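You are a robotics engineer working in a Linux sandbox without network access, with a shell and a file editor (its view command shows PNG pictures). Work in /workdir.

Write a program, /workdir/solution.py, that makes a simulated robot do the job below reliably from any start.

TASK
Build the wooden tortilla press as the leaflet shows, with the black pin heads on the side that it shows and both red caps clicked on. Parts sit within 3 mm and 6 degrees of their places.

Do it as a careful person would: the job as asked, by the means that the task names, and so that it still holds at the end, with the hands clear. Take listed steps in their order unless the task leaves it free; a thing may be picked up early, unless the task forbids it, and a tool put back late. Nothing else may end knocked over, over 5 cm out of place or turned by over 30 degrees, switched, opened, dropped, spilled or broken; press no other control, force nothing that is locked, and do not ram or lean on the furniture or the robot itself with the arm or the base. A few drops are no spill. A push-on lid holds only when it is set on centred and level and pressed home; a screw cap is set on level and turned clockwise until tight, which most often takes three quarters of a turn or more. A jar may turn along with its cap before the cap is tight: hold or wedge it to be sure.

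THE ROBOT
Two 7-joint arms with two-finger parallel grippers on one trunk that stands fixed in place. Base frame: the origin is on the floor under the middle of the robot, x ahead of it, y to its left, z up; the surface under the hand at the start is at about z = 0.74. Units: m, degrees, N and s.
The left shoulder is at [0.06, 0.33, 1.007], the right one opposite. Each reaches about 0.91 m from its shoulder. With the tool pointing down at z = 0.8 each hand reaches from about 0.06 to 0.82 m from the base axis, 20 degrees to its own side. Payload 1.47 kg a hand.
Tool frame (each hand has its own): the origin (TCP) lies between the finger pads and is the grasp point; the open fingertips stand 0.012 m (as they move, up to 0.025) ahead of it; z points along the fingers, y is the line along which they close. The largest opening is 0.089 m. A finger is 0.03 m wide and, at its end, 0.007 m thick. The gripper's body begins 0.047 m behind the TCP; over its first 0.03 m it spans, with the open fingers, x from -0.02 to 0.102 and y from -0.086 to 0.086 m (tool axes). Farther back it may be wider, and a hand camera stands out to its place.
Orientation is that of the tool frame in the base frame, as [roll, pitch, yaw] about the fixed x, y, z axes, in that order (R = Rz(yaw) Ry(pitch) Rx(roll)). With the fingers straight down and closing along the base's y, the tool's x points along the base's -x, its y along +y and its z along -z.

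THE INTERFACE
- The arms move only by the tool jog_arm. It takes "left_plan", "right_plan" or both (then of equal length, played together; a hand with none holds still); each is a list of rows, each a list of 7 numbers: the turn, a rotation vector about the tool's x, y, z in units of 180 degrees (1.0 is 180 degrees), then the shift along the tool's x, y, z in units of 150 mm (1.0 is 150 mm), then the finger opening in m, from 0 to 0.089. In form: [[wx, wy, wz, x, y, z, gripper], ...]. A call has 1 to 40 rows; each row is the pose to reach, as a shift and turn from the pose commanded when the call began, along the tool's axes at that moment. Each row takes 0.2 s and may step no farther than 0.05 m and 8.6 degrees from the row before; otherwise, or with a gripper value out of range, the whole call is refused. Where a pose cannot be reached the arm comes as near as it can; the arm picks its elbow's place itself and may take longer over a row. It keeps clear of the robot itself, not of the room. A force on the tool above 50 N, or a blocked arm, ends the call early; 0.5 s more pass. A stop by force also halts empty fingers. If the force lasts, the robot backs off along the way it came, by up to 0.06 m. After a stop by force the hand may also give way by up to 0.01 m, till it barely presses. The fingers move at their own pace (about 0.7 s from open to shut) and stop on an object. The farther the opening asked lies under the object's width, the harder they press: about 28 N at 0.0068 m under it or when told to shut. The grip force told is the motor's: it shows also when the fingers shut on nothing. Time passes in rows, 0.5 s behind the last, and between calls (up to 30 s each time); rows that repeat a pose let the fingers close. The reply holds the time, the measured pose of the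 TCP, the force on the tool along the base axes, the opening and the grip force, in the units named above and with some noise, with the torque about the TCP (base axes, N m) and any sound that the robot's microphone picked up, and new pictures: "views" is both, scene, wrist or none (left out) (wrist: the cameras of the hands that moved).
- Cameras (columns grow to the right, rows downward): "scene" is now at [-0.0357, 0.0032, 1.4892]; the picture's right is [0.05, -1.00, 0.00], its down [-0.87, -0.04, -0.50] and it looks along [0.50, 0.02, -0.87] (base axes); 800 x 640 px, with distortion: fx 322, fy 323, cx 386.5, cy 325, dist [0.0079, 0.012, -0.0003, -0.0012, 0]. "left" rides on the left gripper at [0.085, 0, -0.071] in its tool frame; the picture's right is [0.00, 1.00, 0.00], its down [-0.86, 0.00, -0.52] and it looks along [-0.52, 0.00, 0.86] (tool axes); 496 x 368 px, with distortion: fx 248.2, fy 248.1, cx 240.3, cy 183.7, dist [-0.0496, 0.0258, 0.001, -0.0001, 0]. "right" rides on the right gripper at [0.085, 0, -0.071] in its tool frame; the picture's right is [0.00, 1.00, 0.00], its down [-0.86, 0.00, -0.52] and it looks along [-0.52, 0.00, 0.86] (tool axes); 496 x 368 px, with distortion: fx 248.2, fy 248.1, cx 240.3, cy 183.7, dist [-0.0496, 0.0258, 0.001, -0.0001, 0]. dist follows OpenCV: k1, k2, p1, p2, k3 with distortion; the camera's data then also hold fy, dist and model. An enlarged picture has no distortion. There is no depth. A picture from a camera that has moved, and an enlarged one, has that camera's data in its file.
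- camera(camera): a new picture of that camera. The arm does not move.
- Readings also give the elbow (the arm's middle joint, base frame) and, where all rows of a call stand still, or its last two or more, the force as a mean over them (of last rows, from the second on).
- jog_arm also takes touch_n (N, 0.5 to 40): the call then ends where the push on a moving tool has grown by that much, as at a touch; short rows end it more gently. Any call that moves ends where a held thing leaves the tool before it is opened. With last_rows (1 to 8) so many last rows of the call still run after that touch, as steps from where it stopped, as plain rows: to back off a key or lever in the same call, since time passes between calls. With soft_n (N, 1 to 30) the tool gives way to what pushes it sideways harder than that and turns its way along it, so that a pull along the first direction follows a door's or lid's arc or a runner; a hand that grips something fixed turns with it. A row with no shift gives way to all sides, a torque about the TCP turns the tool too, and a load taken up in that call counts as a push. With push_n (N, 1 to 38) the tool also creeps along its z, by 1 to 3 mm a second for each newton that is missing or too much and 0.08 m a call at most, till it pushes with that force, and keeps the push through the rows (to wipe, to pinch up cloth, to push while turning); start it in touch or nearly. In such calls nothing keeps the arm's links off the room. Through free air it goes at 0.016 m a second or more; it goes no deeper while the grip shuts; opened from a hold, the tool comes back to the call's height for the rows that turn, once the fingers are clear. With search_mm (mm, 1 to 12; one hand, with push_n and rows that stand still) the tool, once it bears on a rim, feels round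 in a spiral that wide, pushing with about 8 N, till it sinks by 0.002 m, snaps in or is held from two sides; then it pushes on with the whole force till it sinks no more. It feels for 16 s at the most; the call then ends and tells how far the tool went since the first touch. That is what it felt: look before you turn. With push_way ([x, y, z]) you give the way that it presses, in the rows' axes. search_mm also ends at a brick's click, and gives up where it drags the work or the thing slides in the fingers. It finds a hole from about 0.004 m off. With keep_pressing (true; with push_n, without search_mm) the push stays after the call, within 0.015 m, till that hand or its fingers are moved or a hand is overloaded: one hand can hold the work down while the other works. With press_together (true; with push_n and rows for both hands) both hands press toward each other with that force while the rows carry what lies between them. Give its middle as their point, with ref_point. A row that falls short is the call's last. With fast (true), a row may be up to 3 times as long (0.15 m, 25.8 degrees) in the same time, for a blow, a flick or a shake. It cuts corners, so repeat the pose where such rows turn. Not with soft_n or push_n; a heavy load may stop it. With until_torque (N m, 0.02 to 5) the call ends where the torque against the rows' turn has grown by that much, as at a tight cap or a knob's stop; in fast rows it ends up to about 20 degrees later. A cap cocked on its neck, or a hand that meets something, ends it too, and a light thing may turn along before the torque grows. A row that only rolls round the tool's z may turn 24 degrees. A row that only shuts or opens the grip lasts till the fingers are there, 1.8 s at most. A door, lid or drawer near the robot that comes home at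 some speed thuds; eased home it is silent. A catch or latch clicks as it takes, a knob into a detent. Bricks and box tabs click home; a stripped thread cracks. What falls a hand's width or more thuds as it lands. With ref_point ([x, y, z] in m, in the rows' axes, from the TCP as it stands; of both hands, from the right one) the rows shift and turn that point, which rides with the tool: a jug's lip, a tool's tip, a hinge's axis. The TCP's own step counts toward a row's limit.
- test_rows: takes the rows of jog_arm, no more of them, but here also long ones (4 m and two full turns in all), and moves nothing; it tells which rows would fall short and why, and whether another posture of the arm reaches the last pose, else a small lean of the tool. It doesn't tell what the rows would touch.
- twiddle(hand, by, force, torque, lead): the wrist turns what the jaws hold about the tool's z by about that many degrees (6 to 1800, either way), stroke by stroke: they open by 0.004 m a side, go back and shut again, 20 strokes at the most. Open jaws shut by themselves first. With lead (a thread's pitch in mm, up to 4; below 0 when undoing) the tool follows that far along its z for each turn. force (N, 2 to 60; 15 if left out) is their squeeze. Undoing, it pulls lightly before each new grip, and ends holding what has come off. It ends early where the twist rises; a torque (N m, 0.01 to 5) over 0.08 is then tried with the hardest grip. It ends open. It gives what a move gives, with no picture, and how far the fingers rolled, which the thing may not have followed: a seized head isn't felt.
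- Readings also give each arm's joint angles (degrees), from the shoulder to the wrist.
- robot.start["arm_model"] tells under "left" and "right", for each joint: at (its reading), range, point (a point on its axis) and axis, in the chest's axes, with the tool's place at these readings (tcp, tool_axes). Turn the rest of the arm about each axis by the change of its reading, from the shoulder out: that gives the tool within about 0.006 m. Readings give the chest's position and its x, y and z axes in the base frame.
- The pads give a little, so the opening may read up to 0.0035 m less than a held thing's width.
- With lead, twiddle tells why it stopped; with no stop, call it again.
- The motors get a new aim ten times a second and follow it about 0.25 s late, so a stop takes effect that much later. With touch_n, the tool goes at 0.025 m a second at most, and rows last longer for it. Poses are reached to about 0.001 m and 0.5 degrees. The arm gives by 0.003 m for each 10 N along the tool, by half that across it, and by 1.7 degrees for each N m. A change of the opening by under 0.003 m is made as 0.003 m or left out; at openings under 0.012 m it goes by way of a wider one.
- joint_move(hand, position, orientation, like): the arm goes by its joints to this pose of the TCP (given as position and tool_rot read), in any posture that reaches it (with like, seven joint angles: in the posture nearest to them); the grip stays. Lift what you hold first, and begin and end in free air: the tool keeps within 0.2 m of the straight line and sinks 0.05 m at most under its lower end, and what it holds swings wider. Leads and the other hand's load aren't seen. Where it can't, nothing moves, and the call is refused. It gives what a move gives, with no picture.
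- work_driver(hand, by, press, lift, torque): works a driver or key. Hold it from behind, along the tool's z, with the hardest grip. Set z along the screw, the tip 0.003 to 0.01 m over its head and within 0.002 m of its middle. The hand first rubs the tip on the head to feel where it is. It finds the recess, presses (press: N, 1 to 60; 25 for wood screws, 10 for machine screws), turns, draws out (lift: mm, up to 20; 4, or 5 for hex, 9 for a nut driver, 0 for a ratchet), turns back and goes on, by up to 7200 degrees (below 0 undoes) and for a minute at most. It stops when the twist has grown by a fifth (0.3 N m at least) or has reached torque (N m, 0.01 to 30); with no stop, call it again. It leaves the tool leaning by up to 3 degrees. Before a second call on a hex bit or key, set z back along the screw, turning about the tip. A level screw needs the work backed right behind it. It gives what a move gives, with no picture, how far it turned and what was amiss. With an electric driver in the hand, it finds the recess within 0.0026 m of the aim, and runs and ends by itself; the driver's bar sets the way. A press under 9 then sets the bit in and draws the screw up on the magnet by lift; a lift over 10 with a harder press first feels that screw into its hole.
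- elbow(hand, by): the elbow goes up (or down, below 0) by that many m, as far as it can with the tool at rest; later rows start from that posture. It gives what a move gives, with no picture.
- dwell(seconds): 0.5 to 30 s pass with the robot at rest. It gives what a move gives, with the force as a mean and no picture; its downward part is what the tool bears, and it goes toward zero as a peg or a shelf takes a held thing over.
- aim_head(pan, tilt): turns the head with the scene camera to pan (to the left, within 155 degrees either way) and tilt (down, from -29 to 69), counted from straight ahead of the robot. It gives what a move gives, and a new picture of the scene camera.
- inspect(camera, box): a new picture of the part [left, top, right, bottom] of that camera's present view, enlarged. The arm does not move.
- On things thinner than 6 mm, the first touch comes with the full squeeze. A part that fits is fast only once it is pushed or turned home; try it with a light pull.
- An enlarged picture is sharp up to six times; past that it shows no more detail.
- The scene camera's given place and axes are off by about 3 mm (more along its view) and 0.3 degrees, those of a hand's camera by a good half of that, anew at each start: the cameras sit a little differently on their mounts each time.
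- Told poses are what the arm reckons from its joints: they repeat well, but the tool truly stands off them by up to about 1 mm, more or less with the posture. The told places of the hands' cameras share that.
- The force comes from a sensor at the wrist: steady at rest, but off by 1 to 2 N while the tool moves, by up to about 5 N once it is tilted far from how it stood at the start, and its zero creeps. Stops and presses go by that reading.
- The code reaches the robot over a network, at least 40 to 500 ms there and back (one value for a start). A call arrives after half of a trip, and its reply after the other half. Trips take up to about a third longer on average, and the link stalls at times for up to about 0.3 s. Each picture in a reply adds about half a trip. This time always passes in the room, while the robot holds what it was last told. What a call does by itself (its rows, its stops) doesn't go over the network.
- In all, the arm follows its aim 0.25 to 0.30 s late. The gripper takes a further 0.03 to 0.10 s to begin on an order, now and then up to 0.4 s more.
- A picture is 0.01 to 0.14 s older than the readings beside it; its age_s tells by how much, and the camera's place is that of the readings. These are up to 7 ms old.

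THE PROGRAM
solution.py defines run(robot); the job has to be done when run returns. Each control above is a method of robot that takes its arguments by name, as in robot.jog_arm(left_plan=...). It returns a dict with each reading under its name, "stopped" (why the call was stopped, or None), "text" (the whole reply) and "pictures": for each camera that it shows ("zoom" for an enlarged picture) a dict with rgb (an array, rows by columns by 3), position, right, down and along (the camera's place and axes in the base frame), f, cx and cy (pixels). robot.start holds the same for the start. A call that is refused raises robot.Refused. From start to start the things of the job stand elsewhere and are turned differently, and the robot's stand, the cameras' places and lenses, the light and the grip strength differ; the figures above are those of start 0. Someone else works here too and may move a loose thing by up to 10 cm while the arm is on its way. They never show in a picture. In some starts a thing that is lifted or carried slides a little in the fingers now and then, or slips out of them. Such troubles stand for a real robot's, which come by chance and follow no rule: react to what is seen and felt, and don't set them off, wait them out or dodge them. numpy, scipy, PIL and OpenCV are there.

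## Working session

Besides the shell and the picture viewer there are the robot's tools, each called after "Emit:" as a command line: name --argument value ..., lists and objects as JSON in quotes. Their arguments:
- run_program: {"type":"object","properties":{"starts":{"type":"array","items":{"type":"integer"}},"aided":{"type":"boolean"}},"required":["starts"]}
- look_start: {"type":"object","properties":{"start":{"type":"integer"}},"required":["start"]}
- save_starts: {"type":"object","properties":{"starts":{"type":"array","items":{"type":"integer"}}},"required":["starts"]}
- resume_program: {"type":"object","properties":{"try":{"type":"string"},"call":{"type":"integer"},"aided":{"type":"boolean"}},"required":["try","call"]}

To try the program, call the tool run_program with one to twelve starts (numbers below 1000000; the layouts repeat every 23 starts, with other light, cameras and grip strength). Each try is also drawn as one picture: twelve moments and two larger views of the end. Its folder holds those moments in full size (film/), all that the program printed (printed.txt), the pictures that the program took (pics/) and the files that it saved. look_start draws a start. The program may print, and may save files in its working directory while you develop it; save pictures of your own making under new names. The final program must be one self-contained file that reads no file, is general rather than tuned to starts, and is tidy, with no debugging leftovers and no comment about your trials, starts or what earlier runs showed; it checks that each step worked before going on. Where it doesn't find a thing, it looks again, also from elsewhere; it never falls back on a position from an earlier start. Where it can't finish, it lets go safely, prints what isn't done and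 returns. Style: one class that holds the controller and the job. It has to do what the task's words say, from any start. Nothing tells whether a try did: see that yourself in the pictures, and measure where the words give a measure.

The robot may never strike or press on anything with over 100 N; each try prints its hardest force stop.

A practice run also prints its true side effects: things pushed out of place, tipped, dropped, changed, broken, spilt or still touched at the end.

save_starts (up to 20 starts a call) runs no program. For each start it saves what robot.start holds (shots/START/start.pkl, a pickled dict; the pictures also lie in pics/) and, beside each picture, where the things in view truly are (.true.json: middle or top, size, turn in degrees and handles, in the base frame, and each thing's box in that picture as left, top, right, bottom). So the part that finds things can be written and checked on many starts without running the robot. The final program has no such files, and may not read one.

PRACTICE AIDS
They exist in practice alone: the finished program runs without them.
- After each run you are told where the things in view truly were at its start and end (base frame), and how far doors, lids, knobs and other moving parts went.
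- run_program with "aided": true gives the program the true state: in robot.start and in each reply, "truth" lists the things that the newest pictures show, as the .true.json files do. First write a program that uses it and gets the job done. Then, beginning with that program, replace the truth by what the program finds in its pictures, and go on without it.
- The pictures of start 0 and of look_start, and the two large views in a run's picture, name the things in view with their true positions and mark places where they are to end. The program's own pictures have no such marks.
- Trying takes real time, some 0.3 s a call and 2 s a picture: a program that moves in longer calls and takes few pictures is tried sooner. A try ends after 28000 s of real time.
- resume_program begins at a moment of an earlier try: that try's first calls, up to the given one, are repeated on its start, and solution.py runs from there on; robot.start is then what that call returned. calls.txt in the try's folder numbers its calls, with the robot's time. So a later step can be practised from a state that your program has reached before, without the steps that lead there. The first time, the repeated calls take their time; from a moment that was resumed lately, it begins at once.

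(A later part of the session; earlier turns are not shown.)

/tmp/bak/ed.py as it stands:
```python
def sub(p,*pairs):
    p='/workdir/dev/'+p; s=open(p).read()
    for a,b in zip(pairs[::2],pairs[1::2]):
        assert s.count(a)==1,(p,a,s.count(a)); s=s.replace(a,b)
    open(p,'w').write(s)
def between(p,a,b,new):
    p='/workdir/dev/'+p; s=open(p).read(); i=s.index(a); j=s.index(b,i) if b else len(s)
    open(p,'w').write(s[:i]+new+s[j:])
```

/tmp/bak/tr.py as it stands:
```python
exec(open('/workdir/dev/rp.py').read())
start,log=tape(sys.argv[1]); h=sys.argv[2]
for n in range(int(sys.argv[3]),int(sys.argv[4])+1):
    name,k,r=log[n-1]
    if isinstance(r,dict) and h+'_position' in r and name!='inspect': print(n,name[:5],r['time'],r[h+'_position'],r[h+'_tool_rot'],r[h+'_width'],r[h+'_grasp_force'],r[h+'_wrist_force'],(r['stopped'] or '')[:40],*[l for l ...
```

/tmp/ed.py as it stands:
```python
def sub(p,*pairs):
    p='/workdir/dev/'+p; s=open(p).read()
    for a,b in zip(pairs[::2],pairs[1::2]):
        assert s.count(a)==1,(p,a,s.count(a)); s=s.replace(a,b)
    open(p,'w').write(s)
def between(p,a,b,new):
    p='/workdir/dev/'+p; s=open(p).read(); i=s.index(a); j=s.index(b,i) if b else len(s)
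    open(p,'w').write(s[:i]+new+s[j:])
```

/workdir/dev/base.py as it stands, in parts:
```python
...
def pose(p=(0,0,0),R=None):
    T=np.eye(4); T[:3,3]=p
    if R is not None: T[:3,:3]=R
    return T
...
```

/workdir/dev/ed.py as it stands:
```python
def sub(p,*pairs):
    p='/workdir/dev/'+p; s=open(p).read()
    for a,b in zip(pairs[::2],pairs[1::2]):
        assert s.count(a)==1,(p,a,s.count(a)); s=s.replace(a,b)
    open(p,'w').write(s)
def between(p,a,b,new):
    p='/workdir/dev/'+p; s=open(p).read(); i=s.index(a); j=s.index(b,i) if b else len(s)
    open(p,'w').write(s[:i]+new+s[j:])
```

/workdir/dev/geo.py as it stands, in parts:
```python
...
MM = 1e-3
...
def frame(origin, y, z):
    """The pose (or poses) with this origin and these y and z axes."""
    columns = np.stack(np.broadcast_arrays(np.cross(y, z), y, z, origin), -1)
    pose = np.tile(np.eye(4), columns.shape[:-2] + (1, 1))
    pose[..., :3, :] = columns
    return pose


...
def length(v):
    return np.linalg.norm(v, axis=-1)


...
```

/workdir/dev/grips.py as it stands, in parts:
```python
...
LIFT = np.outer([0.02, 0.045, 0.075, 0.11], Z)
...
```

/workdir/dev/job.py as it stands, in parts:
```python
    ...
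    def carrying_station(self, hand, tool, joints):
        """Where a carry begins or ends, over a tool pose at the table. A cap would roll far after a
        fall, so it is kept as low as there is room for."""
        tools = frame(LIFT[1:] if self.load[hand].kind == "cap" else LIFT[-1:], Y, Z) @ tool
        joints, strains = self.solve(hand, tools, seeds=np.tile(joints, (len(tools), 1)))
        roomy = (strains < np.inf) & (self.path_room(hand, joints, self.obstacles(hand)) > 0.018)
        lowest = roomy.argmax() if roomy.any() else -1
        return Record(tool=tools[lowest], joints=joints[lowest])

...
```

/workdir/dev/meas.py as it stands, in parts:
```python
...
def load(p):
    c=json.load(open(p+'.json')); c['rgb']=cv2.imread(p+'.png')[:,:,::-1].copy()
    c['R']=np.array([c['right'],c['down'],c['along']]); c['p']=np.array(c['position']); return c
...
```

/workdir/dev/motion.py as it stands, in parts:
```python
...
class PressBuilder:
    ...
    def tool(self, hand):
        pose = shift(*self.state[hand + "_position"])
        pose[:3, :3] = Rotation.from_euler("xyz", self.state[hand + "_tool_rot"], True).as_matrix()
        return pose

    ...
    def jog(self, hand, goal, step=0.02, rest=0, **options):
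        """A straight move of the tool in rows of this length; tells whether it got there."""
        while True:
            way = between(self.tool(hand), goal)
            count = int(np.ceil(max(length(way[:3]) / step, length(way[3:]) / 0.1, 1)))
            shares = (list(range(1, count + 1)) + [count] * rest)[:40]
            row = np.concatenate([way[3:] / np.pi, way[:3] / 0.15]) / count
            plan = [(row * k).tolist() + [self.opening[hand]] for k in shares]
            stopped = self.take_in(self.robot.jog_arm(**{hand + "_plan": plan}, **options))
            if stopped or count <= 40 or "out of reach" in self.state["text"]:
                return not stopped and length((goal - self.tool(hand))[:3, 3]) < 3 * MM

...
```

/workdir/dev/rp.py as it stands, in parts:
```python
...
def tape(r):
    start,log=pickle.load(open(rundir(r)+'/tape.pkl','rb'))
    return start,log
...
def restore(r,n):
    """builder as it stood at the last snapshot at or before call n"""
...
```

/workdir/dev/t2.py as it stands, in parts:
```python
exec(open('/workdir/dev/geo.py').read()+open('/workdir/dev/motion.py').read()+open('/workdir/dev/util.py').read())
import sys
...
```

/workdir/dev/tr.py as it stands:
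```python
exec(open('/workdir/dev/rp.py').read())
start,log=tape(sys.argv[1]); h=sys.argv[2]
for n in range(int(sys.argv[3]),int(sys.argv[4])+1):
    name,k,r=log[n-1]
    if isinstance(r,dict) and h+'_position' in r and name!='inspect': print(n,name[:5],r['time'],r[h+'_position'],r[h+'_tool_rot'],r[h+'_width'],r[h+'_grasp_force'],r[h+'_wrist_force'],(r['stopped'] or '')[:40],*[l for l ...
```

Emit:
run_program --starts '[124,125,126,127,128,129]'

```text
start 124: the program ran to its end; ended at 772 s after 419 calls; force stops 0; side effects: none; picture: runs/026_start124/film.png
truly, at the start (base frame, m): press board middle [0.625, 0.019, 0.754], turned -87.0 degrees; short hinge post middle [0.848, 0.008, 0.776], turned 134.0 degrees; short hinge post middle [0.735, 0.3, 0.776], turned 109.0 degrees; tall lever post middle [0.405, 0.248, 0.789], turned 166.0 degrees; tall lever post middle [0.724, 0.398, 0.789], turned -121.0 degrees; painted press lid middle [0.714, -0.211, 0.762], turned -58.0 degrees; press lever middle [0.735, -0.378, 0.752], turned 87.0 degrees; steel pin middle [0.648, 0.321, 0.756], turned 28.0 degrees; steel pin middle [0.595, 0.293, 0.756], turned 28.0 degrees; red end cap middle [0.789, 0.047, 0.749], turned -18.0 degrees; red end cap middle [0.774, 0.347, 0.749], turned 125.0 degrees; leaflet middle [0.353, -0.008, 0.873], turned 94.0 degrees; pin rest middle [0.623, 0.303, 0.748], turned 117.0 degrees
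truly, at the end (base frame, m): press board middle [0.627, 0.02, 0.754], turned -87.0 degrees; short hinge post middle [0.526, 0.04, 0.78], turned 93.0 degrees; short hinge post middle [0.529, -0.009, 0.78], turned -87.0 degrees; tall lever post middle [0.728, 0.0, 0.793], turned -86.0 degrees; tall lever post middle [0.726, 0.049, 0.793], turned -87.0 degrees; painted press lid middle [0.611, 0.019, 0.79], turned 92.0 degrees; press lever middle [0.615, 0.019, 0.824], turned 93.0 degrees; steel pin middle [0.528, 0.02, 0.799], turned 3.0 degrees; steel pin middle [0.728, 0.028, 0.823], turned -177.0 degrees; red end cap middle [0.531, -0.027, 0.799], turned 3.0 degrees; red end cap middle [0.73, -0.019, 0.823], turned 3.0 degrees
Setback: the lever slipped out of the fingers.
The press is built.

start 125: the program ran to its end; ended at 909 s after 419 calls; force stops 0; side effects: none; picture: runs/026_start125/film.png
truly, at the start (base frame, m): press board middle [0.568, -0.063, 0.754], turned -90.0 degrees; short hinge post middle [0.735, -0.161, 0.776], turned 135.0 degrees; short hinge post middle [0.545, -0.281, 0.776], turned 147.0 degrees; tall lever post middle [0.735, -0.099, 0.789], turned 145.0 degrees; tall lever post middle [0.491, -0.142, 0.777], turned 90.0 degrees; painted press lid middle [0.611, 0.158, 0.762], turned 111.0 degrees; press lever middle [0.619, 0.411, 0.752], turned -74.0 degrees; steel pin middle [0.616, -0.403, 0.756], turned -157.0 degrees; steel pin middle [0.671, -0.379, 0.756], turned -157.0 degrees; red end cap middle [0.506, -0.383, 0.749], turned -65.0 degrees; red end cap middle [0.41, -0.139, 0.749], turned -135.0 degrees; pin rest middle [0.643, -0.387, 0.748], turned -67.0 degrees; parts block middle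 [0.58, -0.221, 0.753], turned -90.0 degrees
truly, at the end (base frame, m): press board middle [0.566, -0.061, 0.754], turned -89.0 degrees; short hinge post middle [0.667, -0.083, 0.78], turned 91.0 degrees; short hinge post middle [0.666, -0.035, 0.78], turned 91.0 degrees; tall lever post middle [0.467, -0.088, 0.793], turned 91.0 degrees; tall lever post middle [0.466, -0.039, 0.793], turned -89.0 degrees; painted press lid middle [0.585, -0.06, 0.79], turned -89.0 degrees; press lever middle [0.582, -0.061, 0.824], turned -89.0 degrees; steel pin middle [0.666, -0.062, 0.799], turned -179.0 degrees; steel pin middle [0.467, -0.067, 0.823], turned -179.0 degrees; red end cap middle [0.466, -0.02, 0.823], turned -179.0 degrees; red end cap middle [0.666, -0.015, 0.799], turned 1.0 degrees
Setback: the tall post slipped out of the fingers.
The press is built.

start 126: the program ran to its end; ended at 897 s after 493 calls; force stops 0; side effects: none; picture: runs/026_start126/film.png
truly, at the start (base frame, m): press board middle [0.39, -0.033, 0.754], turned -88.0 degrees; short hinge post middle [0.57, -0.221, 0.749], turned 132.0 degrees; short hinge post middle [0.598, 0.055, 0.776], turned -122.0 degrees; tall lever post middle [0.415, -0.437, 0.789], turned 166.0 degrees; tall lever post middle [0.59, -0.128, 0.789], turned 157.0 degrees; painted press lid middle [0.534, 0.223, 0.762], turned -119.0 degrees; press lever middle [0.332, 0.31, 0.752], turned -13.0 degrees; steel pin middle [0.54, -0.303, 0.756], turned 4.0 degrees; steel pin middle [0.6, -0.298, 0.756], turned -177.0 degrees; red end cap middle [0.341, -0.389, 0.749], turned -113.0 degrees; red end cap middle [0.34, -0.237, 0.749], turned -167.0 degrees; parts block middle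 [0.427, -0.165, 0.753], turned -91.0 degrees; pin rest middle [0.569, -0.295, 0.748], turned -86.0 degrees; leaflet middle [0.783, 0.036, 0.873], turned -92.0 degrees
truly, at the end (base frame, m): press board middle [0.39, -0.033, 0.754], turned -88.0 degrees; short hinge post middle [0.489, -0.004, 0.78], turned -88.0 degrees; short hinge post middle [0.491, -0.053, 0.78], turned -88.0 degrees; tall lever post middle [0.289, -0.012, 0.793], turned -88.0 degrees; tall lever post middle [0.291, -0.061, 0.793], turned -88.0 degrees; painted press lid middle [0.408, -0.032, 0.79], turned -88.0 degrees; press lever middle [0.404, -0.032, 0.824], turned -88.0 degrees; steel pin middle [0.29, -0.04, 0.823], turned 2.0 degrees; steel pin middle [0.49, -0.031, 0.799], turned -178.0 degrees; red end cap middle [0.488, 0.016, 0.799], turned 2.0 degrees; red end cap middle [0.289, 0.007, 0.823], turned -178.0 degrees
Setback: the short post slipped out of the fingers.
Setback: the short post slipped out of the fingers.
Setback: the cap slipped out of the fingers.
The press is built.

start 127: the program ran to its end; ended at 660 s after 376 calls; force stops 0; side effects: none; picture: runs/026_start127/film.png
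truly, at the start (base frame, m): press board middle [0.664, -0.007, 0.754], turned -72.0 degrees; short hinge post middle [0.502, -0.237, 0.776], turned -19.0 degrees; short hinge post middle [0.449, -0.205, 0.776], turned -64.0 degrees; tall lever post middle [0.728, -0.263, 0.789], turned -175.0 degrees; tall lever post middle [0.755, -0.318, 0.789], turned 45.0 degrees; painted press lid middle [0.698, 0.239, 0.762], turned -75.0 degrees; press lever middle [0.579, 0.461, 0.752], turned -85.0 degrees; steel pin middle [0.608, -0.278, 0.756], turned 177.0 degrees; steel pin middle [0.668, -0.282, 0.756], turned 177.0 degrees; red end cap middle [0.469, 0.053, 0.749], turned 43.0 degrees; red end cap middle [0.539, -0.314, 0.749], turned 83.0 degrees; parts block middle [0.63, -0.17, 0.753], turned -90.0 degrees; pin rest middle [0.639, -0.276, 0.748], turned -94.0 degrees
truly, at the end (base frame, m): press board middle [0.665, -0.007, 0.754], turned -72.0 degrees; short hinge post middle [0.768, 0.001, 0.78], turned 107.0 degrees; short hinge post middle [0.753, 0.047, 0.78], turned -72.0 degrees; tall lever post middle [0.578, -0.061, 0.793], turned -72.0 degrees; tall lever post middle [0.563, -0.014, 0.793], turned -72.0 degrees; painted press lid middle [0.683, 0.0, 0.79], turned -73.0 degrees; press lever middle [0.681, -0.002, 0.824], turned -72.0 degrees; steel pin middle [0.572, -0.04, 0.823], turned -162.0 degrees; steel pin middle [0.761, 0.021, 0.799], turned -163.0 degrees; red end cap middle [0.747, 0.066, 0.799], turned -163.0 degrees; red end cap middle [0.558, 0.005, 0.823], turned -162.0 degrees
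The press is built.

start 128: the program ran to its end; ended at 818 s after 460 calls; force stops 0; side effects: none; picture: runs/026_start128/film.png
truly, at the start (base frame, m): press board middle [0.7, 0.123, 0.754], turned 96.0 degrees; short hinge post middle [0.808, 0.533, 0.776], turned -46.0 degrees; short hinge post middle [0.362, 0.325, 0.776], turned -23.0 degrees; tall lever post middle [0.497, 0.288, 0.789], turned 119.0 degrees; tall lever post middle [0.726, 0.441, 0.789], turned -43.0 degrees; painted press lid middle [0.678, -0.106, 0.762], turned -88.0 degrees; press lever middle [0.695, -0.381, 0.752], turned -176.0 degrees; steel pin middle [0.636, 0.428, 0.756], turned 7.0 degrees; steel pin middle [0.576, 0.422, 0.756], turned 7.0 degrees; red end cap middle [0.83, 0.321, 0.749], turned -36.0 degrees; red end cap middle [0.734, 0.366, 0.749], turned 144.0 degrees; leaflet middle [0.385, 0.016, 0.873], turned 79.0 degrees; pin rest middle [0.606, 0.42, 0.748], turned 97.0 degrees
truly, at the end (base frame, m): press board middle [0.707, 0.126, 0.754], turned 96.0 degrees; short hinge post middle [0.605, 0.138, 0.78], turned 97.0 degrees; short hinge post middle [0.61, 0.09, 0.78], turned -84.0 degrees; tall lever post middle [0.809, 0.113, 0.793], turned -84.0 degrees; tall lever post middle [0.804, 0.162, 0.793], turned -83.0 degrees; painted press lid middle [0.689, 0.124, 0.79], turned 97.0 degrees; press lever middle [0.692, 0.125, 0.824], turned 97.0 degrees; steel pin middle [0.606, 0.119, 0.799], turned 6.0 degrees; steel pin middle [0.805, 0.142, 0.824], turned 10.0 degrees; red end cap middle [0.611, 0.072, 0.799], turned 6.0 degrees; red end cap middle [0.81, 0.095, 0.824], turned -176.0 degrees
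The press is built.

start 129: the program ran to its end; ended at 620 s after 370 calls; force stops 0; side effects: none; picture: runs/026_start129/film.png
truly, at the start (base frame, m): press board middle [0.41, -0.021, 0.754], turned -91.0 degrees; short hinge post middle [0.613, -0.363, 0.776], turned 50.0 degrees; short hinge post middle [0.249, -0.197, 0.776], turned -139.0 degrees; tall lever post middle [0.639, -0.162, 0.789], turned -126.0 degrees; tall lever post middle [0.569, -0.02, 0.789], turned -175.0 degrees; painted press lid middle [0.432, 0.188, 0.762], turned -172.0 degrees; press lever middle [0.533, 0.446, 0.752], turned 112.0 degrees; steel pin middle [0.449, -0.309, 0.756], turned -180.0 degrees; steel pin middle [0.509, -0.309, 0.756], turned -180.0 degrees; red end cap middle [0.31, -0.319, 0.749], turned 114.0 degrees; red end cap middle [0.671, -0.238, 0.749], turned -178.0 degrees; parts block middle [0.43, -0.17, 0.753], turned -90.0 degrees; pin rest middle [0.479, -0.305, 0.748], turned -90.0 degrees; leaflet middle [0.741, 0.11, 0.873], turned -92.0 degrees
truly, at the end (base frame, m): press board middle [0.41, -0.021, 0.754], turned -91.0 degrees; short hinge post middle [0.51, 0.001, 0.78], turned 89.0 degrees; short hinge post middle [0.51, -0.048, 0.78], turned 89.0 degrees; tall lever post middle [0.31, 0.004, 0.793], turned -91.0 degrees; tall lever post middle [0.31, -0.045, 0.793], turned -91.0 degrees; painted press lid middle [0.429, -0.022, 0.79], turned -91.0 degrees; press lever middle [0.424, -0.023, 0.824], turned -91.0 degrees; steel pin middle [0.31, -0.025, 0.823], turned 179.0 degrees; steel pin middle [0.51, -0.026, 0.799], turned 179.0 degrees; red end cap middle [0.511, 0.021, 0.799], turned -1.0 degrees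; red end cap middle [0.311, 0.022, 0.823], turned -2.0 degrees
Setback: the fingers met something on the way to the cap.
The press is built.
```

```bash
cd /workdir/dev; cut -c1-200 /tmp/v2.txt; cat ../runs/026*/log.txt | grep " grip " | awk '{print $(NF-1), $0}' | sort -n | head -6; n=$(grep -m1 setback ../runs/026_start129/log.txt | cut -d' ' -f1); ./lg 026_start129 $((n-14)) $((n+1)) 170; for s in 124 125 126 127 128 129; do echo $s $(grep " fed " ../runs/026_start$s/log.txt | awk '{k=($3=="short"||$3=="tall")?$3:$3; c=($3=="short"||$3=="tall")?$5:$4; if (c>m[k]) m[k]=c} END{for(k in m) if (m[k]>0) printf "%s:%d ",k,m[k]}'); done
```

```text
4 34s [] boa 0/1 .94; sho 1/1 .87; sho 1/0 .83; tal 1/1 .86; tal 1/1 .83; lid 1/0 .78; lev 3/0 .65; pin 2/1 .75; pin 2/2 .72; cap 2/0 .75; cap 1/0 .75; lea 8/1 .72; res 1/1 .89; blo 1/0 .88
5 67s [] boa 2/1 .88; sho 2/1 .76; sho 2/1 .77; tal 2/0 .75; tal 2/1 .81; lid 2/1 .78; lev 3/0 .83; pin 3/2 .67; pin 3/2 .67; cap 2/0 .68; cap 3/0 .59
   L [(array([0.483, 0.158]), np.float64(1.0), 0.71)]
6 90s [] boa 1/0 .90; sho 0/0 .74; sho 1/0 .69; tal 1/1 .81; tal 1/2 .77; lid 1/0 .83; lev 1/1 .61; pin 1/2 .69; pin 0/2 .67; cap 1/0 .68; cap 1/0 .77; res 1/1 .87; blo 0/0 .78
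   L [(array([ 0.813, -0.054]), np.float64(-1.0), 0.75)]
10 32s [] boa 1/0 .91; sho 1/1 .76; sho 2/2 .75; tal 1/0 .72; tal 17/89 .77 BAD; lid 0/0 .81; lev 1/1 .80; pin 1/1 .70; pin 1/1 .68; cap 1/0 .73; cap 1/0 .73; res 2/0 .85; blo 1/0 .89
   L [(array([ 0.806, -0.068]), np.float64(-0.98), 0.75)]
11 31s [] boa 1/0 .93; sho 17/86 .78 BAD; sho 1/1 .81; tal 1/1 .78; tal 1/1 .73; lid 1/0 .80; lev 1/1 .76; pin 1/1 .66; pin 1/1 .65; cap 1/0 .74; cap 1/0 .80; blo 1/0 .89; res 2/0 .90; lea 8/0 .73
Traceback (most recent call last):
  File "/workdir/dev/v2.py", line 4, in <module>
    b,vs,tr=survey(n); b.find_table(vs[0]); t=time.time()
            ~~~~~~^^^
  File "<string>", line 8, in survey
IndexError: list index out of range
0.65 171 grip pin 0.71 0.65 145
0.68 126 grip lid 0.78 0.68 179
0.7 273 grip pin 0.71 0.7 169
0.71 100 grip tall post 0.77 0.71 122
0.71 178 grip pin 0.73 0.71 170
0.72 250 grip pin 0.74 0.72 126
258 press 0.85 [0.1 0.2 -0.1 | 0 0 0.1] [boa:12:0.94 tal:13:0.91 lid:30:0.79]
261 fed pin 0 -1.2 [-0.1 0. -0.2] None
265 press 0.85 [-0.1 0.2 0.1 | 0 0 0] [boa:13:0.94 lid:26:0.82 pin:42:0.85]
265 seated pin 0.85 42 [-0.5 -0.6 0.1 | -0.1 1.9 0]
266 move cap left 6.4 True [ 0.686 -0.172 -0.707 0.665 -0.238 0.771] [-0.364 -0.701 -0.613 0.314 0.045 0.83 ]
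271 part cap [0.94 0.58] 0.93 96 [0.4 -0.4 0 | 0 0 0]
272 setback the fingers met something on the way to the cap
124 pin:1
125 lid:3 pin:3
126 lid:3
127 lid:3 pin:1 lever:2
128 lid:1
129
```

```bash
cd /workdir/dev; python tr.py 026_start129 left 267 275 | cut -c1-250; ./lg 026_start129 273 300 170; python - <<'E'
exec(open('/workdir/dev/rp.py').read())
s,l=tape('026_start129'); print(l[271][2]['text'][:900]); print(l[271][1])
E
```

```text
267 jog_a 459.0 [0.2902, 0.4499, 1.1502] [-179.8, 0.1, -90.0] 0.0376 0.2 [-0.1, 0.1, 0.0] 
268 joint 461.6 [0.6415, 0.307, 1.1448] [-153.0, -3.1, -42.2] 0.0376 0.1 [-0.6, 0.0, -0.2] 
269 joint 464.2 [0.6751, -0.2158, 0.9773] [-179.5, -48.0, -9.1] 0.0376 0.0 [-0.5, -0.2, -0.2] 
270 joint 465.2 [0.665, -0.2384, 0.8837] [-180.0, -45.3, -13.9] 0.0376 0.1 [-0.8, -1.4, 0.4] 
272 jog_a 469.0 [0.6642, -0.2363, 0.8132] [-179.9, -44.8, -14.2] 0.0376 0.0 [-0.4, 0.0, -0.1] 
273 jog_a 470.8 [0.6644, -0.2363, 0.8835] [-179.8, -44.7, -14.3] 0.0376 0.1 [-0.4, 0.0, -0.1] 
274 jog_a 472.4 [0.6646, -0.2364, 0.8841] [-179.9, -44.8, -14.2] 0.0888 0.1 [-0.5, 0.0, -0.1] 
275 joint 473.6 [0.6699, -0.2266, 0.9323] [-179.5, -46.1, -12.0] 0.0888 0.0 [-0.4, -0.2, -0.2] 
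282 review pin 50 0.75 0.18
282 review cap 75 0.21 -0.48
288 review pin 50 0.75 0.19
288 review cap 178 0.19 -0.56
288 survey 5 11s [[-0.8 1.1 -2.9 | -0.1 0.1 -0.1] [-0.3 -1.1 -1.5 | 0 0 0] [1.5 -1.1 1.2 | 0 0 0]]
290 move cap left 6.0 True [ 0.906 0.009 -0.423 0.657 -0.239 0.768] [-0.24 -0.418 -0.876 0.314 0.04 0.837]
295 part cap [0.87 0.6] 0.84 140 [-1.1 -0.1 -0.8 | 0 0.1 0]
297 part cap [0.82 0.58] 0.78 142 [0.1 0.1 0.1 | 0 0 0]
300 grip cap 0.81 0.78 142
300 taken cap 0.022 None
time: 469.0
left_position: [0.6642, -0.2363, 0.8132]
left_tool_rot: [-179.9, -44.8, -14.2]
left_wrist_force: [-0.4, 0.0, -0.1]
left_ft_torque: [0.01, -0.05, 0.02]
left_width: 0.0376
left_grasp_force: 0.0
left_joint angles: [47.6, 67.0, -3.3, 53.2, -45.6, 28.2, 68.1]
left_elbow: [0.258, 0.118, 1.0729]
right_position: [0.2902, -0.4499, 1.1502]
right_tool_rot: [179.9, 0.0, 90.0]
right_wrist_force: [0.0, 0.0, 0.5]
right_ft_torque: [0.01, -0.01, 0.01]
right_width: 0.0331
right_grasp_force: 0.1
right_joint angles: [-25.4, -39.1, -1.2, 120.2, -0.7, 98.7, -116.5]
right_elbow: [-0.0699, -0.2691, 1.268]
left joints allow a turn about the tool's z of: [250.0, -140.0]
chest position: [0.0, -0.0, 1.007]
chest axes: [[1.0, 0.0, 0.0], [0.0, 1.0, 0.0], [0.0, 0.0, 1.0]]
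head pan, tilt: [0.1, 53.0]
{'left_plan': [[-0.0001569281085035462, -0.00041466195626913184, 0.00015876517361257376, -0.08056564130970298, -0.001942261342038019, 0.0787104448677963, 0.038], [-0.0003138562170070924, -0.0008293239125382637, 0.0003175303472251475, -0.16113128261940596, -0.003884522684076038, 0.1574208897355926, 0.038], [-0.00047078432551063865, -0.0012439858688073956, 0.00047629552083772127, -0.24169692392910894, -0.005826784026114057, 0.2361313346033889, 0.038], [-0.0006277124340141848, -0.0016586478250765274, 0.000635060694450295, -0.3222625652388119, -0.007769045368152076, 0.3148417794711852, 0.038], [-0.0006277124340141848, -0.0016586478250765274, 0.000635060694450295, -0.3222625652388119, -0.007769045368152076, 0.3148417794711852, 0.038]], 'touch_n': 5}
```

```bash
cd /workdir/dev; cat > /tmp/e.py <<'E'
from ed import *
sub('motion.py',"return not stopped and length((goal - self.tool(hand))[:3, 3]) < 3 * MM","return not stopped and length((goal - self.tool(hand))[:3, 3]) < 5 * MM")
E
PYTHONPATH=. python /tmp/e.py; ./mk
```

```text
built
```

Emit:
run_program --starts '[130,131,132,133,134,135]'

```text
start 130: the program ran to its end; ended at 626 s after 364 calls; force stops 0; side effects: none; picture: runs/027_start130/film.png
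truly, at the start (base frame, m): press board middle [0.519, 0.043, 0.754], turned 77.0 degrees; short hinge post middle [0.667, -0.188, 0.776], turned 2.0 degrees; short hinge post middle [0.526, -0.308, 0.776], turned 73.0 degrees; tall lever post middle [0.734, -0.157, 0.789], turned -151.0 degrees; tall lever post middle [0.732, -0.009, 0.789], turned -141.0 degrees; painted press lid middle [0.601, 0.266, 0.762], turned -98.0 degrees; press lever middle [0.574, 0.428, 0.752], turned -100.0 degrees; steel pin middle [0.523, -0.224, 0.756], turned -179.0 degrees; steel pin middle [0.583, -0.222, 0.756], turned -179.0 degrees; red end cap middle [0.549, -0.366, 0.749], turned -128.0 degrees; red end cap middle [0.446, -0.18, 0.749], turned -77.0 degrees; pin rest middle [0.553, -0.218, 0.748], turned -89.0 degrees; parts block middle [0.58, -0.12, 0.753], turned -90.0 degrees
truly, at the end (base frame, m): press board middle [0.517, 0.041, 0.754], turned 78.0 degrees; short hinge post middle [0.61, -0.004, 0.78], turned 78.0 degrees; short hinge post middle [0.621, 0.044, 0.78], turned -102.0 degrees; tall lever post middle [0.415, 0.038, 0.793], turned 78.0 degrees; tall lever post middle [0.425, 0.086, 0.793], turned 77.0 degrees; painted press lid middle [0.536, 0.037, 0.79], turned -102.0 degrees; press lever middle [0.532, 0.038, 0.824], turned -103.0 degrees; steel pin middle [0.42, 0.059, 0.823], turned 169.0 degrees; steel pin middle [0.615, 0.017, 0.799], turned 168.0 degrees; red end cap middle [0.429, 0.105, 0.823], turned -12.0 degrees; red end cap middle [0.625, 0.063, 0.799], turned 168.0 degrees
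The press is built.

start 131: the program ran to its end; ended at 818 s after 178 calls; force stops 0; side effects: tp cheek0 on the floor; picture: runs/027_start131/film.png
truly, at the start (base frame, m): press board middle [0.494, 0.055, 0.754], turned -92.0 degrees; short hinge post middle [0.302, -0.294, 0.776], turned 129.0 degrees; short hinge post middle [0.333, 0.02, 0.776], turned 44.0 degrees; tall lever post middle [0.627, -0.108, 0.789], turned -69.0 degrees; tall lever post middle [0.385, -0.199, 0.789], turned 133.0 degrees; painted press lid middle [0.594, 0.251, 0.762], turned -85.0 degrees; press lever middle [0.305, 0.501, 0.752], turned -1.0 degrees; steel pin middle [0.565, -0.249, 0.756], turned 163.0 degrees; steel pin middle [0.622, -0.266, 0.756], turned 163.0 degrees; red end cap middle [0.557, -0.371, 0.749], turned 158.0 degrees; red end cap middle [0.409, -0.371, 0.749], turned 165.0 degrees; pin rest middle [0.595, -0.254, 0.748], turned -107.0 degrees; parts block middle [0.48, -0.12, 0.753], turned -90.0 degrees
truly, at the end (base frame, m): press board middle [0.494, 0.055, 0.754], turned -92.0 degrees; short hinge post middle [0.594, 0.027, 0.78], turned 88.0 degrees; tall lever post middle [0.627, -0.108, 0.789], turned -69.0 degrees; tall lever post middle [0.385, -0.199, 0.789], turned 133.0 degrees; painted press lid middle [0.594, 0.251, 0.762], turned -85.0 degrees; press lever middle [0.305, 0.501, 0.752], turned -1.0 degrees; steel pin middle [0.565, -0.249, 0.756], turned 163.0 degrees; steel pin middle [0.622, -0.266, 0.756], turned 163.0 degrees; red end cap middle [0.557, -0.371, 0.749], turned 158.0 degrees; red end cap middle [0.409, -0.371, 0.749], turned 165.0 degrees
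Setback: the short post slipped out of the fingers.
Setback: no short post is to be seen.
Setback: no short post is to be seen.
Setback: no short post is to be seen.
Setback: no short post is to be seen.
Not done: short post of step 1, tall post of step 2, tall post of step 2, lid of step 3, pin of step 4, cap of step 5, lever of step 6, pin of step 7, cap of step 8

start 132: the program ran to its end; ended at 680 s after 376 calls; force stops 0; side effects: none; picture: runs/027_start132/film.png
truly, at the start (base frame, m): press board middle [0.42, 0.1, 0.754], turned -90.0 degrees; short hinge post middle [0.344, 0.251, 0.776], turned 8.0 degrees; short hinge post middle [0.335, -0.263, 0.776], turned 152.0 degrees; tall lever post middle [0.409, -0.317, 0.789], turned 18.0 degrees; tall lever post middle [0.247, -0.045, 0.789], turned 92.0 degrees; painted press lid middle [0.503, 0.3, 0.762], turned -82.0 degrees; press lever middle [0.49, 0.526, 0.752], turned -121.0 degrees; steel pin middle [0.56, -0.182, 0.756], turned -177.0 degrees; steel pin middle [0.62, -0.179, 0.756], turned -177.0 degrees; red end cap middle [0.448, -0.01, 0.749], turned -71.0 degrees; red end cap middle [0.322, -0.195, 0.749], turned 162.0 degrees; parts block middle [0.43, -0.07, 0.753], turned -90.0 degrees; leaflet middle [0.756, 0.145, 0.873], turned -83.0 degrees; pin rest middle [0.591, -0.176, 0.748], turned -87.0 degrees
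truly, at the end (base frame, m): press board middle [0.421, 0.1, 0.754], turned -90.0 degrees; short hinge post middle [0.521, 0.124, 0.78], turned -90.0 degrees; short hinge post middle [0.521, 0.076, 0.78], turned 90.0 degrees; tall lever post middle [0.321, 0.124, 0.793], turned 90.0 degrees; tall lever post middle [0.321, 0.075, 0.793], turned 90.0 degrees; painted press lid middle [0.44, 0.1, 0.79], turned -90.0 degrees; press lever middle [0.436, 0.099, 0.824], turned -90.0 degrees; steel pin middle [0.321, 0.096, 0.823], turned 180.0 degrees; steel pin middle [0.521, 0.097, 0.799], turned 180.0 degrees; red end cap middle [0.321, 0.143, 0.823], turned 0.0 degrees; red end cap middle [0.521, 0.144, 0.799], turned 0.0 degrees
The press is built.

start 133: the program ran to its end; ended at 618 s after 327 calls; force stops 0; side effects: none; picture: runs/027_start133/film.png
truly, at the start (base frame, m): press board middle [0.567, -0.005, 0.754], turned -103.0 degrees; short hinge post middle [0.507, -0.458, 0.776], turned -99.0 degrees; short hinge post middle [0.468, -0.256, 0.776], turned -146.0 degrees; tall lever post middle [0.356, -0.218, 0.789], turned 22.0 degrees; tall lever post middle [0.71, -0.187, 0.789], turned -123.0 degrees; painted press lid middle [0.547, 0.229, 0.762], turned 75.0 degrees; press lever middle [0.479, 0.434, 0.752], turned -103.0 degrees; steel pin middle [0.621, -0.323, 0.756], turned -176.0 degrees; steel pin middle [0.681, -0.319, 0.756], turned -176.0 degrees; red end cap middle [0.466, -0.342, 0.749], turned 25.0 degrees; red end cap middle [0.373, 0.009, 0.749], turned 74.0 degrees; parts block middle [0.53, -0.17, 0.753], turned -90.0 degrees; pin rest middle [0.652, -0.317, 0.748], turned -86.0 degrees
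truly, at the end (base frame, m): press board middle [0.566, -0.006, 0.754], turned -103.0 degrees; short hinge post middle [0.67, -0.003, 0.78], turned -102.0 degrees; short hinge post middle [0.659, -0.051, 0.78], turned 77.0 degrees; tall lever post middle [0.464, -0.007, 0.793], turned 77.0 degrees; tall lever post middle [0.475, 0.041, 0.793], turned 77.0 degrees; painted press lid middle [0.585, -0.009, 0.79], turned -102.0 degrees; press lever middle [0.582, -0.008, 0.824], turned -103.0 degrees; steel pin middle [0.664, -0.031, 0.799], turned 168.0 degrees; steel pin middle [0.469, 0.013, 0.823], turned 167.0 degrees; red end cap middle [0.479, 0.059, 0.823], turned 167.0 degrees; red end cap middle [0.674, 0.015, 0.799], turned -6.0 degrees
The press is built.

start 134: the program ran to its end; ended at 751 s after 397 calls; force stops 0; side effects: none; picture: runs/027_start134/film.png
truly, at the start (base frame, m): press board middle [0.717, 0.111, 0.754], turned -79.0 degrees; short hinge post middle [0.858, 0.416, 0.776], turned -66.0 degrees; short hinge post middle [0.758, 0.328, 0.776], turned -24.0 degrees; tall lever post middle [0.714, 0.396, 0.789], turned -172.0 degrees; tall lever post middle [0.672, 0.428, 0.789], turned -21.0 degrees; painted press lid middle [0.644, -0.104, 0.762], turned 97.0 degrees; press lever middle [0.667, -0.387, 0.752], turned -40.0 degrees; steel pin middle [0.613, 0.392, 0.756], turned 0.0 degrees; steel pin middle [0.553, 0.392, 0.756], turned 0.0 degrees; red end cap middle [0.849, 0.326, 0.749], turned 67.0 degrees; red end cap middle [0.748, 0.527, 0.749], turned 162.0 degrees; leaflet middle [0.395, 0.099, 0.873], turned 85.0 degrees; pin rest middle [0.582, 0.388, 0.748], turned 90.0 degrees;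 parts block middle [0.67, 0.27, 0.753], turned 90.0 degrees
truly, at the end (base frame, m): press board middle [0.72, 0.111, 0.754], turned -79.0 degrees; short hinge post middle [0.617, 0.116, 0.78], turned -79.0 degrees; short hinge post middle [0.627, 0.069, 0.78], turned 101.0 degrees; tall lever post middle [0.823, 0.107, 0.793], turned 101.0 degrees; tall lever post middle [0.814, 0.154, 0.793], turned -79.0 degrees; painted press lid middle [0.703, 0.108, 0.79], turned 101.0 degrees; press lever middle [0.707, 0.109, 0.824], turned 101.0 degrees; steel pin middle [0.621, 0.097, 0.799], turned 11.0 degrees; steel pin middle [0.818, 0.133, 0.823], turned -169.0 degrees; red end cap middle [0.827, 0.087, 0.823], turned -169.0 degrees; red end cap middle [0.63, 0.051, 0.799], turned 11.0 degrees
The press is built.

start 135: the program ran to its end; ended at 706 s after 402 calls; force stops 0; side effects: none; picture: runs/027_start135/film.png
truly, at the start (base frame, m): press board middle [0.56, -0.045, 0.754], turned -88.0 degrees; short hinge post middle [0.466, -0.164, 0.776], turned -33.0 degrees; short hinge post middle [0.736, -0.119, 0.776], turned 137.0 degrees; tall lever post middle [0.724, -0.345, 0.789], turned 32.0 degrees; tall lever post middle [0.4, -0.159, 0.789], turned 155.0 degrees; painted press lid middle [0.665, 0.148, 0.762], turned -99.0 degrees; press lever middle [0.457, 0.345, 0.752], turned 4.0 degrees; steel pin middle [0.516, -0.363, 0.756], turned -143.0 degrees; steel pin middle [0.564, -0.327, 0.756], turned -143.0 degrees; red end cap middle [0.588, -0.448, 0.749], turned -122.0 degrees; red end cap middle [0.785, -0.084, 0.749], turned -60.0 degrees; pin rest middle [0.537, -0.341, 0.748], turned -54.0 degrees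; parts block middle [0.58, -0.22, 0.753], turned -90.0 degrees
truly, at the end (base frame, m): press board middle [0.561, -0.046, 0.754], turned -88.0 degrees; short hinge post middle [0.662, -0.067, 0.78], turned -88.0 degrees; short hinge post middle [0.66, -0.018, 0.78], turned -89.0 degrees; tall lever post middle [0.461, -0.024, 0.793], turned -88.0 degrees; tall lever post middle [0.462, -0.074, 0.793], turned -89.0 degrees; painted press lid middle [0.579, -0.045, 0.79], turned -89.0 degrees; press lever middle [0.576, -0.048, 0.824], turned -89.0 degrees; steel pin middle [0.462, -0.053, 0.823], turned -179.0 degrees; steel pin middle [0.661, -0.046, 0.799], turned -179.0 degrees; red end cap middle [0.461, -0.006, 0.823], turned 1.0 degrees; red end cap middle [0.66, 0.001, 0.799], turned -179.0 degrees
The press is built.
```

```bash
cd /workdir/dev; n=$(grep -m1 setback ../runs/027_start131/log.txt | cut -d' ' -f1); ./lg 027_start131 $((n-22)) $((n+1)) 170; python tr.py 027_start131 right $((n-12)) $((n+1)) | cut -c1-220; python - <<E
exec(open('/workdir/dev/rp.py').read())
b=restore('027_start131',$n); print(b.table.pose[:2],b.table.half)
for k in range($n-4,$n): print(b.log[k][0],b.log[k][1] if b.log[k][0]=='joint_move' else '', [l for l in b.log[k][2].get('text','').split('\n') if 'heard' in l or 'stop' in l or 'joint angles' in l])
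E
```

```text
35 load short post [0.52 0.43 0.37] [0 -0.4 -0.5 | 0.4 0 0]
36 press 0.96 [-0.5 0 0.1 | 0 0 0] [boa:42:0.96]
38 fed short post 0 -1.0 [-0.2 -0.5 0.7] None
42 press 0.9 [0.5 0.1 -0.2 | 0 0 0.1] [boa:47:0.94 sho:99:0.88]
42 seated short post 0.88 99 [0 0 -1.2 | 0.2 0.1 -0.2]
44 move short post left 0.8 True [ 0.001 0. -1. 0.3 -0.295 0.795] [-0. 0. -1. 0.596 0.077 0.798]
49 part short post [0.89] 0.87 118 [1.6 0.9 -0.7 | 0.2 0.1 0]
51 part short post [0.93] 0.91 127 [-0.1 -0.6 0.4 | 0.1 0.1 0]
54 grip short post 0.89 0.86 137
54 taken short post 0.034 None
56 TEXT joint_move stopped (left hand): the held thing left the tool; the commanded pose heard: thud
56 setback the short post slipped out of the fingers
44 joint 102.1 [0.2906, -0.4498, 1.1504] [179.9, 0.0, 89.9] 0.0888 0.1 [0.6, -0.6, 0.1] 
45 jog_a 104.0 [0.2906, -0.4498, 1.1504] [179.9, 0.0, 89.9] 0.0888 0.0 [0.4, -0.3, 0.0] 
46 joint 107.2 [0.2905, -0.4499, 1.1504] [179.9, 0.0, 89.8] 0.0888 0.0 [0.7, -0.2, -0.1] 
47 joint 110.3 [0.2906, -0.4497, 1.1504] [179.9, 0.0, 89.9] 0.0888 0.0 [0.5, -0.1, -0.2] 
48 joint 111.5 [0.2905, -0.4499, 1.1504] [179.9, 0.0, 89.8] 0.0888 0.1 [0.8, 0.1, 0.0] 
50 jog_a 116.2 [0.2906, -0.4497, 1.1504] [179.9, 0.0, 89.9] 0.0888 0.1 [0.5, 0.1, 0.1] 
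52 jog_a 119.7 [0.2906, -0.4498, 1.1504] [179.9, 0.0, 89.9] 0.0888 0.0 [0.7, 0.2, 0.0] 
53 jog_a 121.3 [0.2906, -0.4498, 1.1504] [179.9, 0.0, 89.9] 0.0888 0.2 [0.7, 0.0, 0.0] 
55 jog_a 124.5 [0.2906, -0.4498, 1.1504] [179.9, 0.0, 89.9] 0.0888 0.1 [0.7, 0.0, 0.0] 
56 joint 125.3 [0.2906, -0.4498, 1.1504] [179.9, 0.0, 89.9] 0.0888 0.0 [0.7, 0.2, 0.0] stopped (left hand): the held thing left heard: thud
57 jog_a 127.1 [0.2906, -0.4498, 1.1504] [179.9, 0.0, 89.9] 0.0888 0.0 [0.7, 0.1, 0.0] 
[[ 0.006 -1.     0.     0.591]
 [ 1.     0.006  0.     0.036]] [0.654 0.378]
jog_arm  ['left_joint angles: [52.9, 53.8, 25.2, 69.5, -22.6, 61.7, 29.1]', 'right_joint angles: [-25.1, -38.9, -1.3, 120.1, -0.9, 98.7, -116.1]']
inspect  []
jog_arm  ['left_joint angles: [53.7, 47.4, 26.6, 61.8, -19.6, 75.1, 27.0]', 'right_joint angles: [-25.1, -38.9, -1.3, 120.1, -0.9, 98.7, -116.1]']
joint_move {'hand': 'left', 'position': [0.5955470386709498, 0.07696333403326111, 0.8781407670654628], 'orientation': [179.9908854838424, 0.010846527537204763, -91.96230749608841], 'like': [25.277349075062272, 28.17013238415543, 0.0, 93.75291275321652, -0.012842843058220189, 58.07992662694623, -66.67400525040033]} ['left_joint angles: [53.7, 47.4, 26.6, 61.8, -19.6, 75.0, 27.0]', 'right_joint angles: [-25.1, -38.9, -1.3, 120.1, -0.9, 98.7, -116.1]', 'heard: thud', 'stopped (left hand): the held thing left the tool; the commanded pose is now the measured one']
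```

```bash
cd /workdir/dev; python tr.py 027_start131 left 52 57 | cut -c1-220; cat > w5.py <<'E'
exec(open('/workdir/dev/w1.py').read().split("if __name__")[0])
# all slips in recorded runs: where and when
for d in sorted(glob.glob('/workdir/runs/0[12]*_start*')):
    r=os.path.basename(d)
    if not os.path.exists(d+'/tape.pkl') or not os.path.exists(d+'/log.txt'): continue
    L=open(d+'/log.txt').read().split('\n')
    if not any('slipped' in l for l in L): continue
    s,log=tape(r)
    for i,l in enumerate(L):
        if 'setback' in l and 'slipped' in l:
            n=int(l.split()[0]); mv=[x for x in L[:i] if ' move ' in x][-1]; h='left' if ' left ' in mv else 'right'
            st=[(k,x[2]) for k,x in enumerate(log[:n]) if isinstance(x[2],dict) and 'left_position' in x[2]]
            g=max(k for k,x in st if log[k][0]=='jog_arm' and k<n-1 and x[h+'_grasp_force']>10 and [y for kk,y in st if kk<k][-1][h+'_grasp_force']<10) if any(x[h+'_grasp_force']>10 for k,x in st[:-1]) else None
            rep=log[n-1][2]
            nxt=[x for x in L[i:] if ' things ' in x][:1]
            print(r,n,l.split('the ')[1].split(' slipped')[0],log[n-1][0],'t since grip %.1f'%(rep['time']-log[g][2]['time']),'at',np.array(rep[h+'_position']).round(2),'grip at',np.array(log[g][2][h+'_position']).round(2),'F',log[g][2][h+'_grasp_force'])
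E
python w5.py
```

```text
52 jog_a 119.7 [0.302, -0.2935, 0.7947] [179.8, 0.3, -50.6] 0.05 0.1 [-0.1, -0.1, 0.2] 
53 jog_a 121.3 [0.3018, -0.2935, 0.7948] [179.8, 0.3, -50.7] 0.034 28.0 [0.1, -0.2, 0.1] 
55 jog_a 124.5 [0.3019, -0.2935, 0.9048] [179.8, 0.3, -50.7] 0.034 0.1 [-0.2, -0.1, -0.4] 
56 joint 125.3 [0.302, -0.2933, 0.9046] [179.8, 0.3, -50.7] 0.0 22.5 [-0.2, -0.2, -0.1] stopped (left hand): the held thing left heard: thud
57 jog_a 127.1 [0.302, -0.2933, 0.9046] [179.8, 0.3, -50.7] 0.0888 0.0 [0.0, -0.1, -0.3] 
014_start52 182 tall post joint_move t since grip 16.6 at [ 0.35 -0.43  1.14] grip at [ 0.69 -0.29  0.83] F 28.2
014_start67 78 short post joint_move t since grip 4.6 at [0.62 0.16 0.89] grip at [0.71 0.41 0.8 ] F 27.9
015_start70 209 cap joint_move t since grip 6.2 at [ 0.59 -0.1   0.85] grip at [ 0.6  -0.17  0.77] F 27.9
015_start70 408 cap joint_move t since grip 5.3 at [ 0.62 -0.35  0.88] grip at [ 0.63 -0.5   0.77] F 28.0
015_start72 116 tall post jog_arm t since grip 2.9 at [ 0.74 -0.01  0.93] grip at [ 0.74 -0.01  0.82] F 28.0
016_start82 322 cap jog_arm t since grip 3.1 at [0.83 0.32 0.88] grip at [0.83 0.32 0.77] F 27.8
016_start83 428 cap jog_arm t since grip 2.7 at [ 0.67 -0.24  0.88] grip at [ 0.67 -0.24  0.77] F 27.8
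016_start83 463 cap joint_move t since grip 8.4 at [ 0.4  -0.25  0.87] grip at [ 0.66 -0.25  0.77] F 28.2
016_start91 286 cap joint_move t since grip 5.0 at [ 0.68 -0.12  0.88] grip at [ 0.67 -0.12  0.77] F 27.8
019_start104 98 tall post jog_arm t since grip 2.9 at [ 0.75 -0.32  0.93] grip at [ 0.75 -0.32  0.82] F 28.2
019_start104 248 lever jog_arm t since grip 2.0 at [0.56 0.46 0.85] grip at [0.56 0.46 0.77] F 27.8
019_start104 271 lever jog_arm t since grip 1.6 at [0.56 0.46 0.82] grip at [0.56 0.46 0.77] F 28.4
019_start104 297 lever joint_move t since grip 7.5 at [0.66 0.29 0.91] grip at [0.56 0.47 0.77] F 28.0
019_start96 101 tall post jog_arm t since grip 2.6 at [0.84 0.31 0.93] grip at [0.84 0.31 0.82] F 28.1
026_start124 276 lever jog_arm t since grip 2.4 at [ 0.75 -0.38  0.84] grip at [ 0.75 -0.38  0.77] F 28.2
026_start125 27 tall post jog_arm t since grip 2.5 at [ 0.49 -0.1   0.85] grip at [ 0.49 -0.1   0.8 ] F 28.1
026_start126 72 short post joint_move t since grip 8.5 at [ 0.41 -0.31  0.91] grip at [ 0.67 -0.39  0.77] F 28.1
026_start126 113 short post jog_arm t since grip 2.2 at [ 0.37 -0.42  0.85] grip at [ 0.37 -0.42  0.77] F 27.4
026_start126 300 cap joint_move t since grip 4.0 at [ 0.41 -0.28  0.84] grip at [ 0.29 -0.42  0.77] F 27.8
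027_start131 56 short post joint_move t since grip 4.0 at [ 0.3  -0.29  0.9 ] grip at [ 0.3  -0.29  0.79] F 28.0
```

```bash
cd /workdir/dev; cat t3.py; cat > /tmp/e.py <<'E'
from ed import *
sub('job.py','''        """Where a carry begins or ends, over a tool pose at the table. A cap would roll far after a
        fall, so it is kept as low as there is room for."""
        tools = frame(LIFT[1:] if self.load[hand].kind == "cap" else LIFT[-1:], Y, Z) @ tool
''','''        """Where a carry begins or ends, over a tool pose at the table. It is as low as there is
        room for, since a part that falls from higher up may bounce off the table."""
        tools = frame(LIFT[1:], Y, Z) @ tool
''')
E
PYTHONPATH=. python /tmp/e.py
```

```text
exec(open('/workdir/dev/lab.py').read())
import sys
def setup(n):
    s=pickle.load(open(f'/workdir/shots/{n}/start.pkl','rb'))
    b=PressBuilder(Record(start=s,Refused=KeyError))
    for h in HANDS:
        side = np.sign(b.arms[h].points[0, 1])
        pose = shift(0.29, 0.45 * side, 1.15) @ turn(Z, 90 * side) @ DOWN
        s[h+'_joint angles']=np.degrees(b.solve(h, pose[None])[0][0]); s[h+'_position']=pose[:3,3]; s[h+'_tool_rot']=Rotation.from_matrix(pose[:3,:3]).as_euler('xyz',True)
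    b.find_table(b.make_view('scene',undist(s['pictures']['scene'])))
    b.table.half=np.sort(b.table.half*0+[.36,.65])[np.argsort(np.argsort(b.table.half))]; b.table.sides=b.table.pose[1,3]+np.array([-.65,.65])
    b.things=truth_things(all_truth(n))
    for t in b.things:
        if t.kind=='cap' and abs(t.pose[2,2])<.9: print('cap?')
    if n in (5,6,10,11,20,21): b.things=[Record(kind=k,shape=SHAPES[k],pose=p) for k,p in pickle.load(open(f'/tmp/things{n}.pkl','rb'))]
    b.board=[t for t in b.things if t.kind=='board'][0]
    pins=np.mean([t.pose[:3,3] for t in b.things if t.kind=='pin'],0)
    if (inverse(b.board.pose)@[*pins,1])[1]>0: b.board.pose=b.board.pose@turn(Z,180)
    if not any(t.kind=='leaflet' for t in b.things) and n==5: b.things.append(Record(kind='leaflet',shape=SHAPES['leaflet'],pose=shift(.49,.1,TABLE)))
    return b
from itertools import product
if __name__=='__main__':
  for n in map(int,sys.argv[1:]) if sys.argv[1:] else range(23):
    t=time.time(); b=setup(n); out=[]
    for step in b.steps:
        c=0
        while any(not s.part for s in step) and c<8:
            c+=1
            try: m=b.plan(step)
            except RuntimeError as e:
                out.append('XXX '+str(e))
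                for s in step:
                    if not s.part:
                        s.part=[t for t in b.others(*[x.part for x in b.seats]) if t.kind==s.kind][0]; s.part.pose=b.board.pose@s.pose
                break
            lean=np.degrees(np.arccos(-(m.put.pose@m.grip)[2,2]))
            out.append(f'{m.part.kind[:3]}:{m.hand[0]}{m.cost:.1f}'+('' if m.seat else '*'))
            m.part.pose=m.put.pose
            if m.seat:
                m.seat.part=m.part
                if m.seat.kind=='cap':
                    for s,sd in((m.seat.guides[0],-1),(m.seat,1)):
                        f=b.stances(b.hand_on_side(sd),s.part,PUSHES[s.kind],[s.part.pose],b.way_in(m.seat)*[sd,sd,1],gap=0); out.append(f'p{f.costs.min():.1f}')
    print(n,b.board.pose[:2,3],round(np.degrees(np.arctan2(b.board.pose[1,0],b.board.pose[0,0]))),' '.join(out),round(time.time()-t,1))
```

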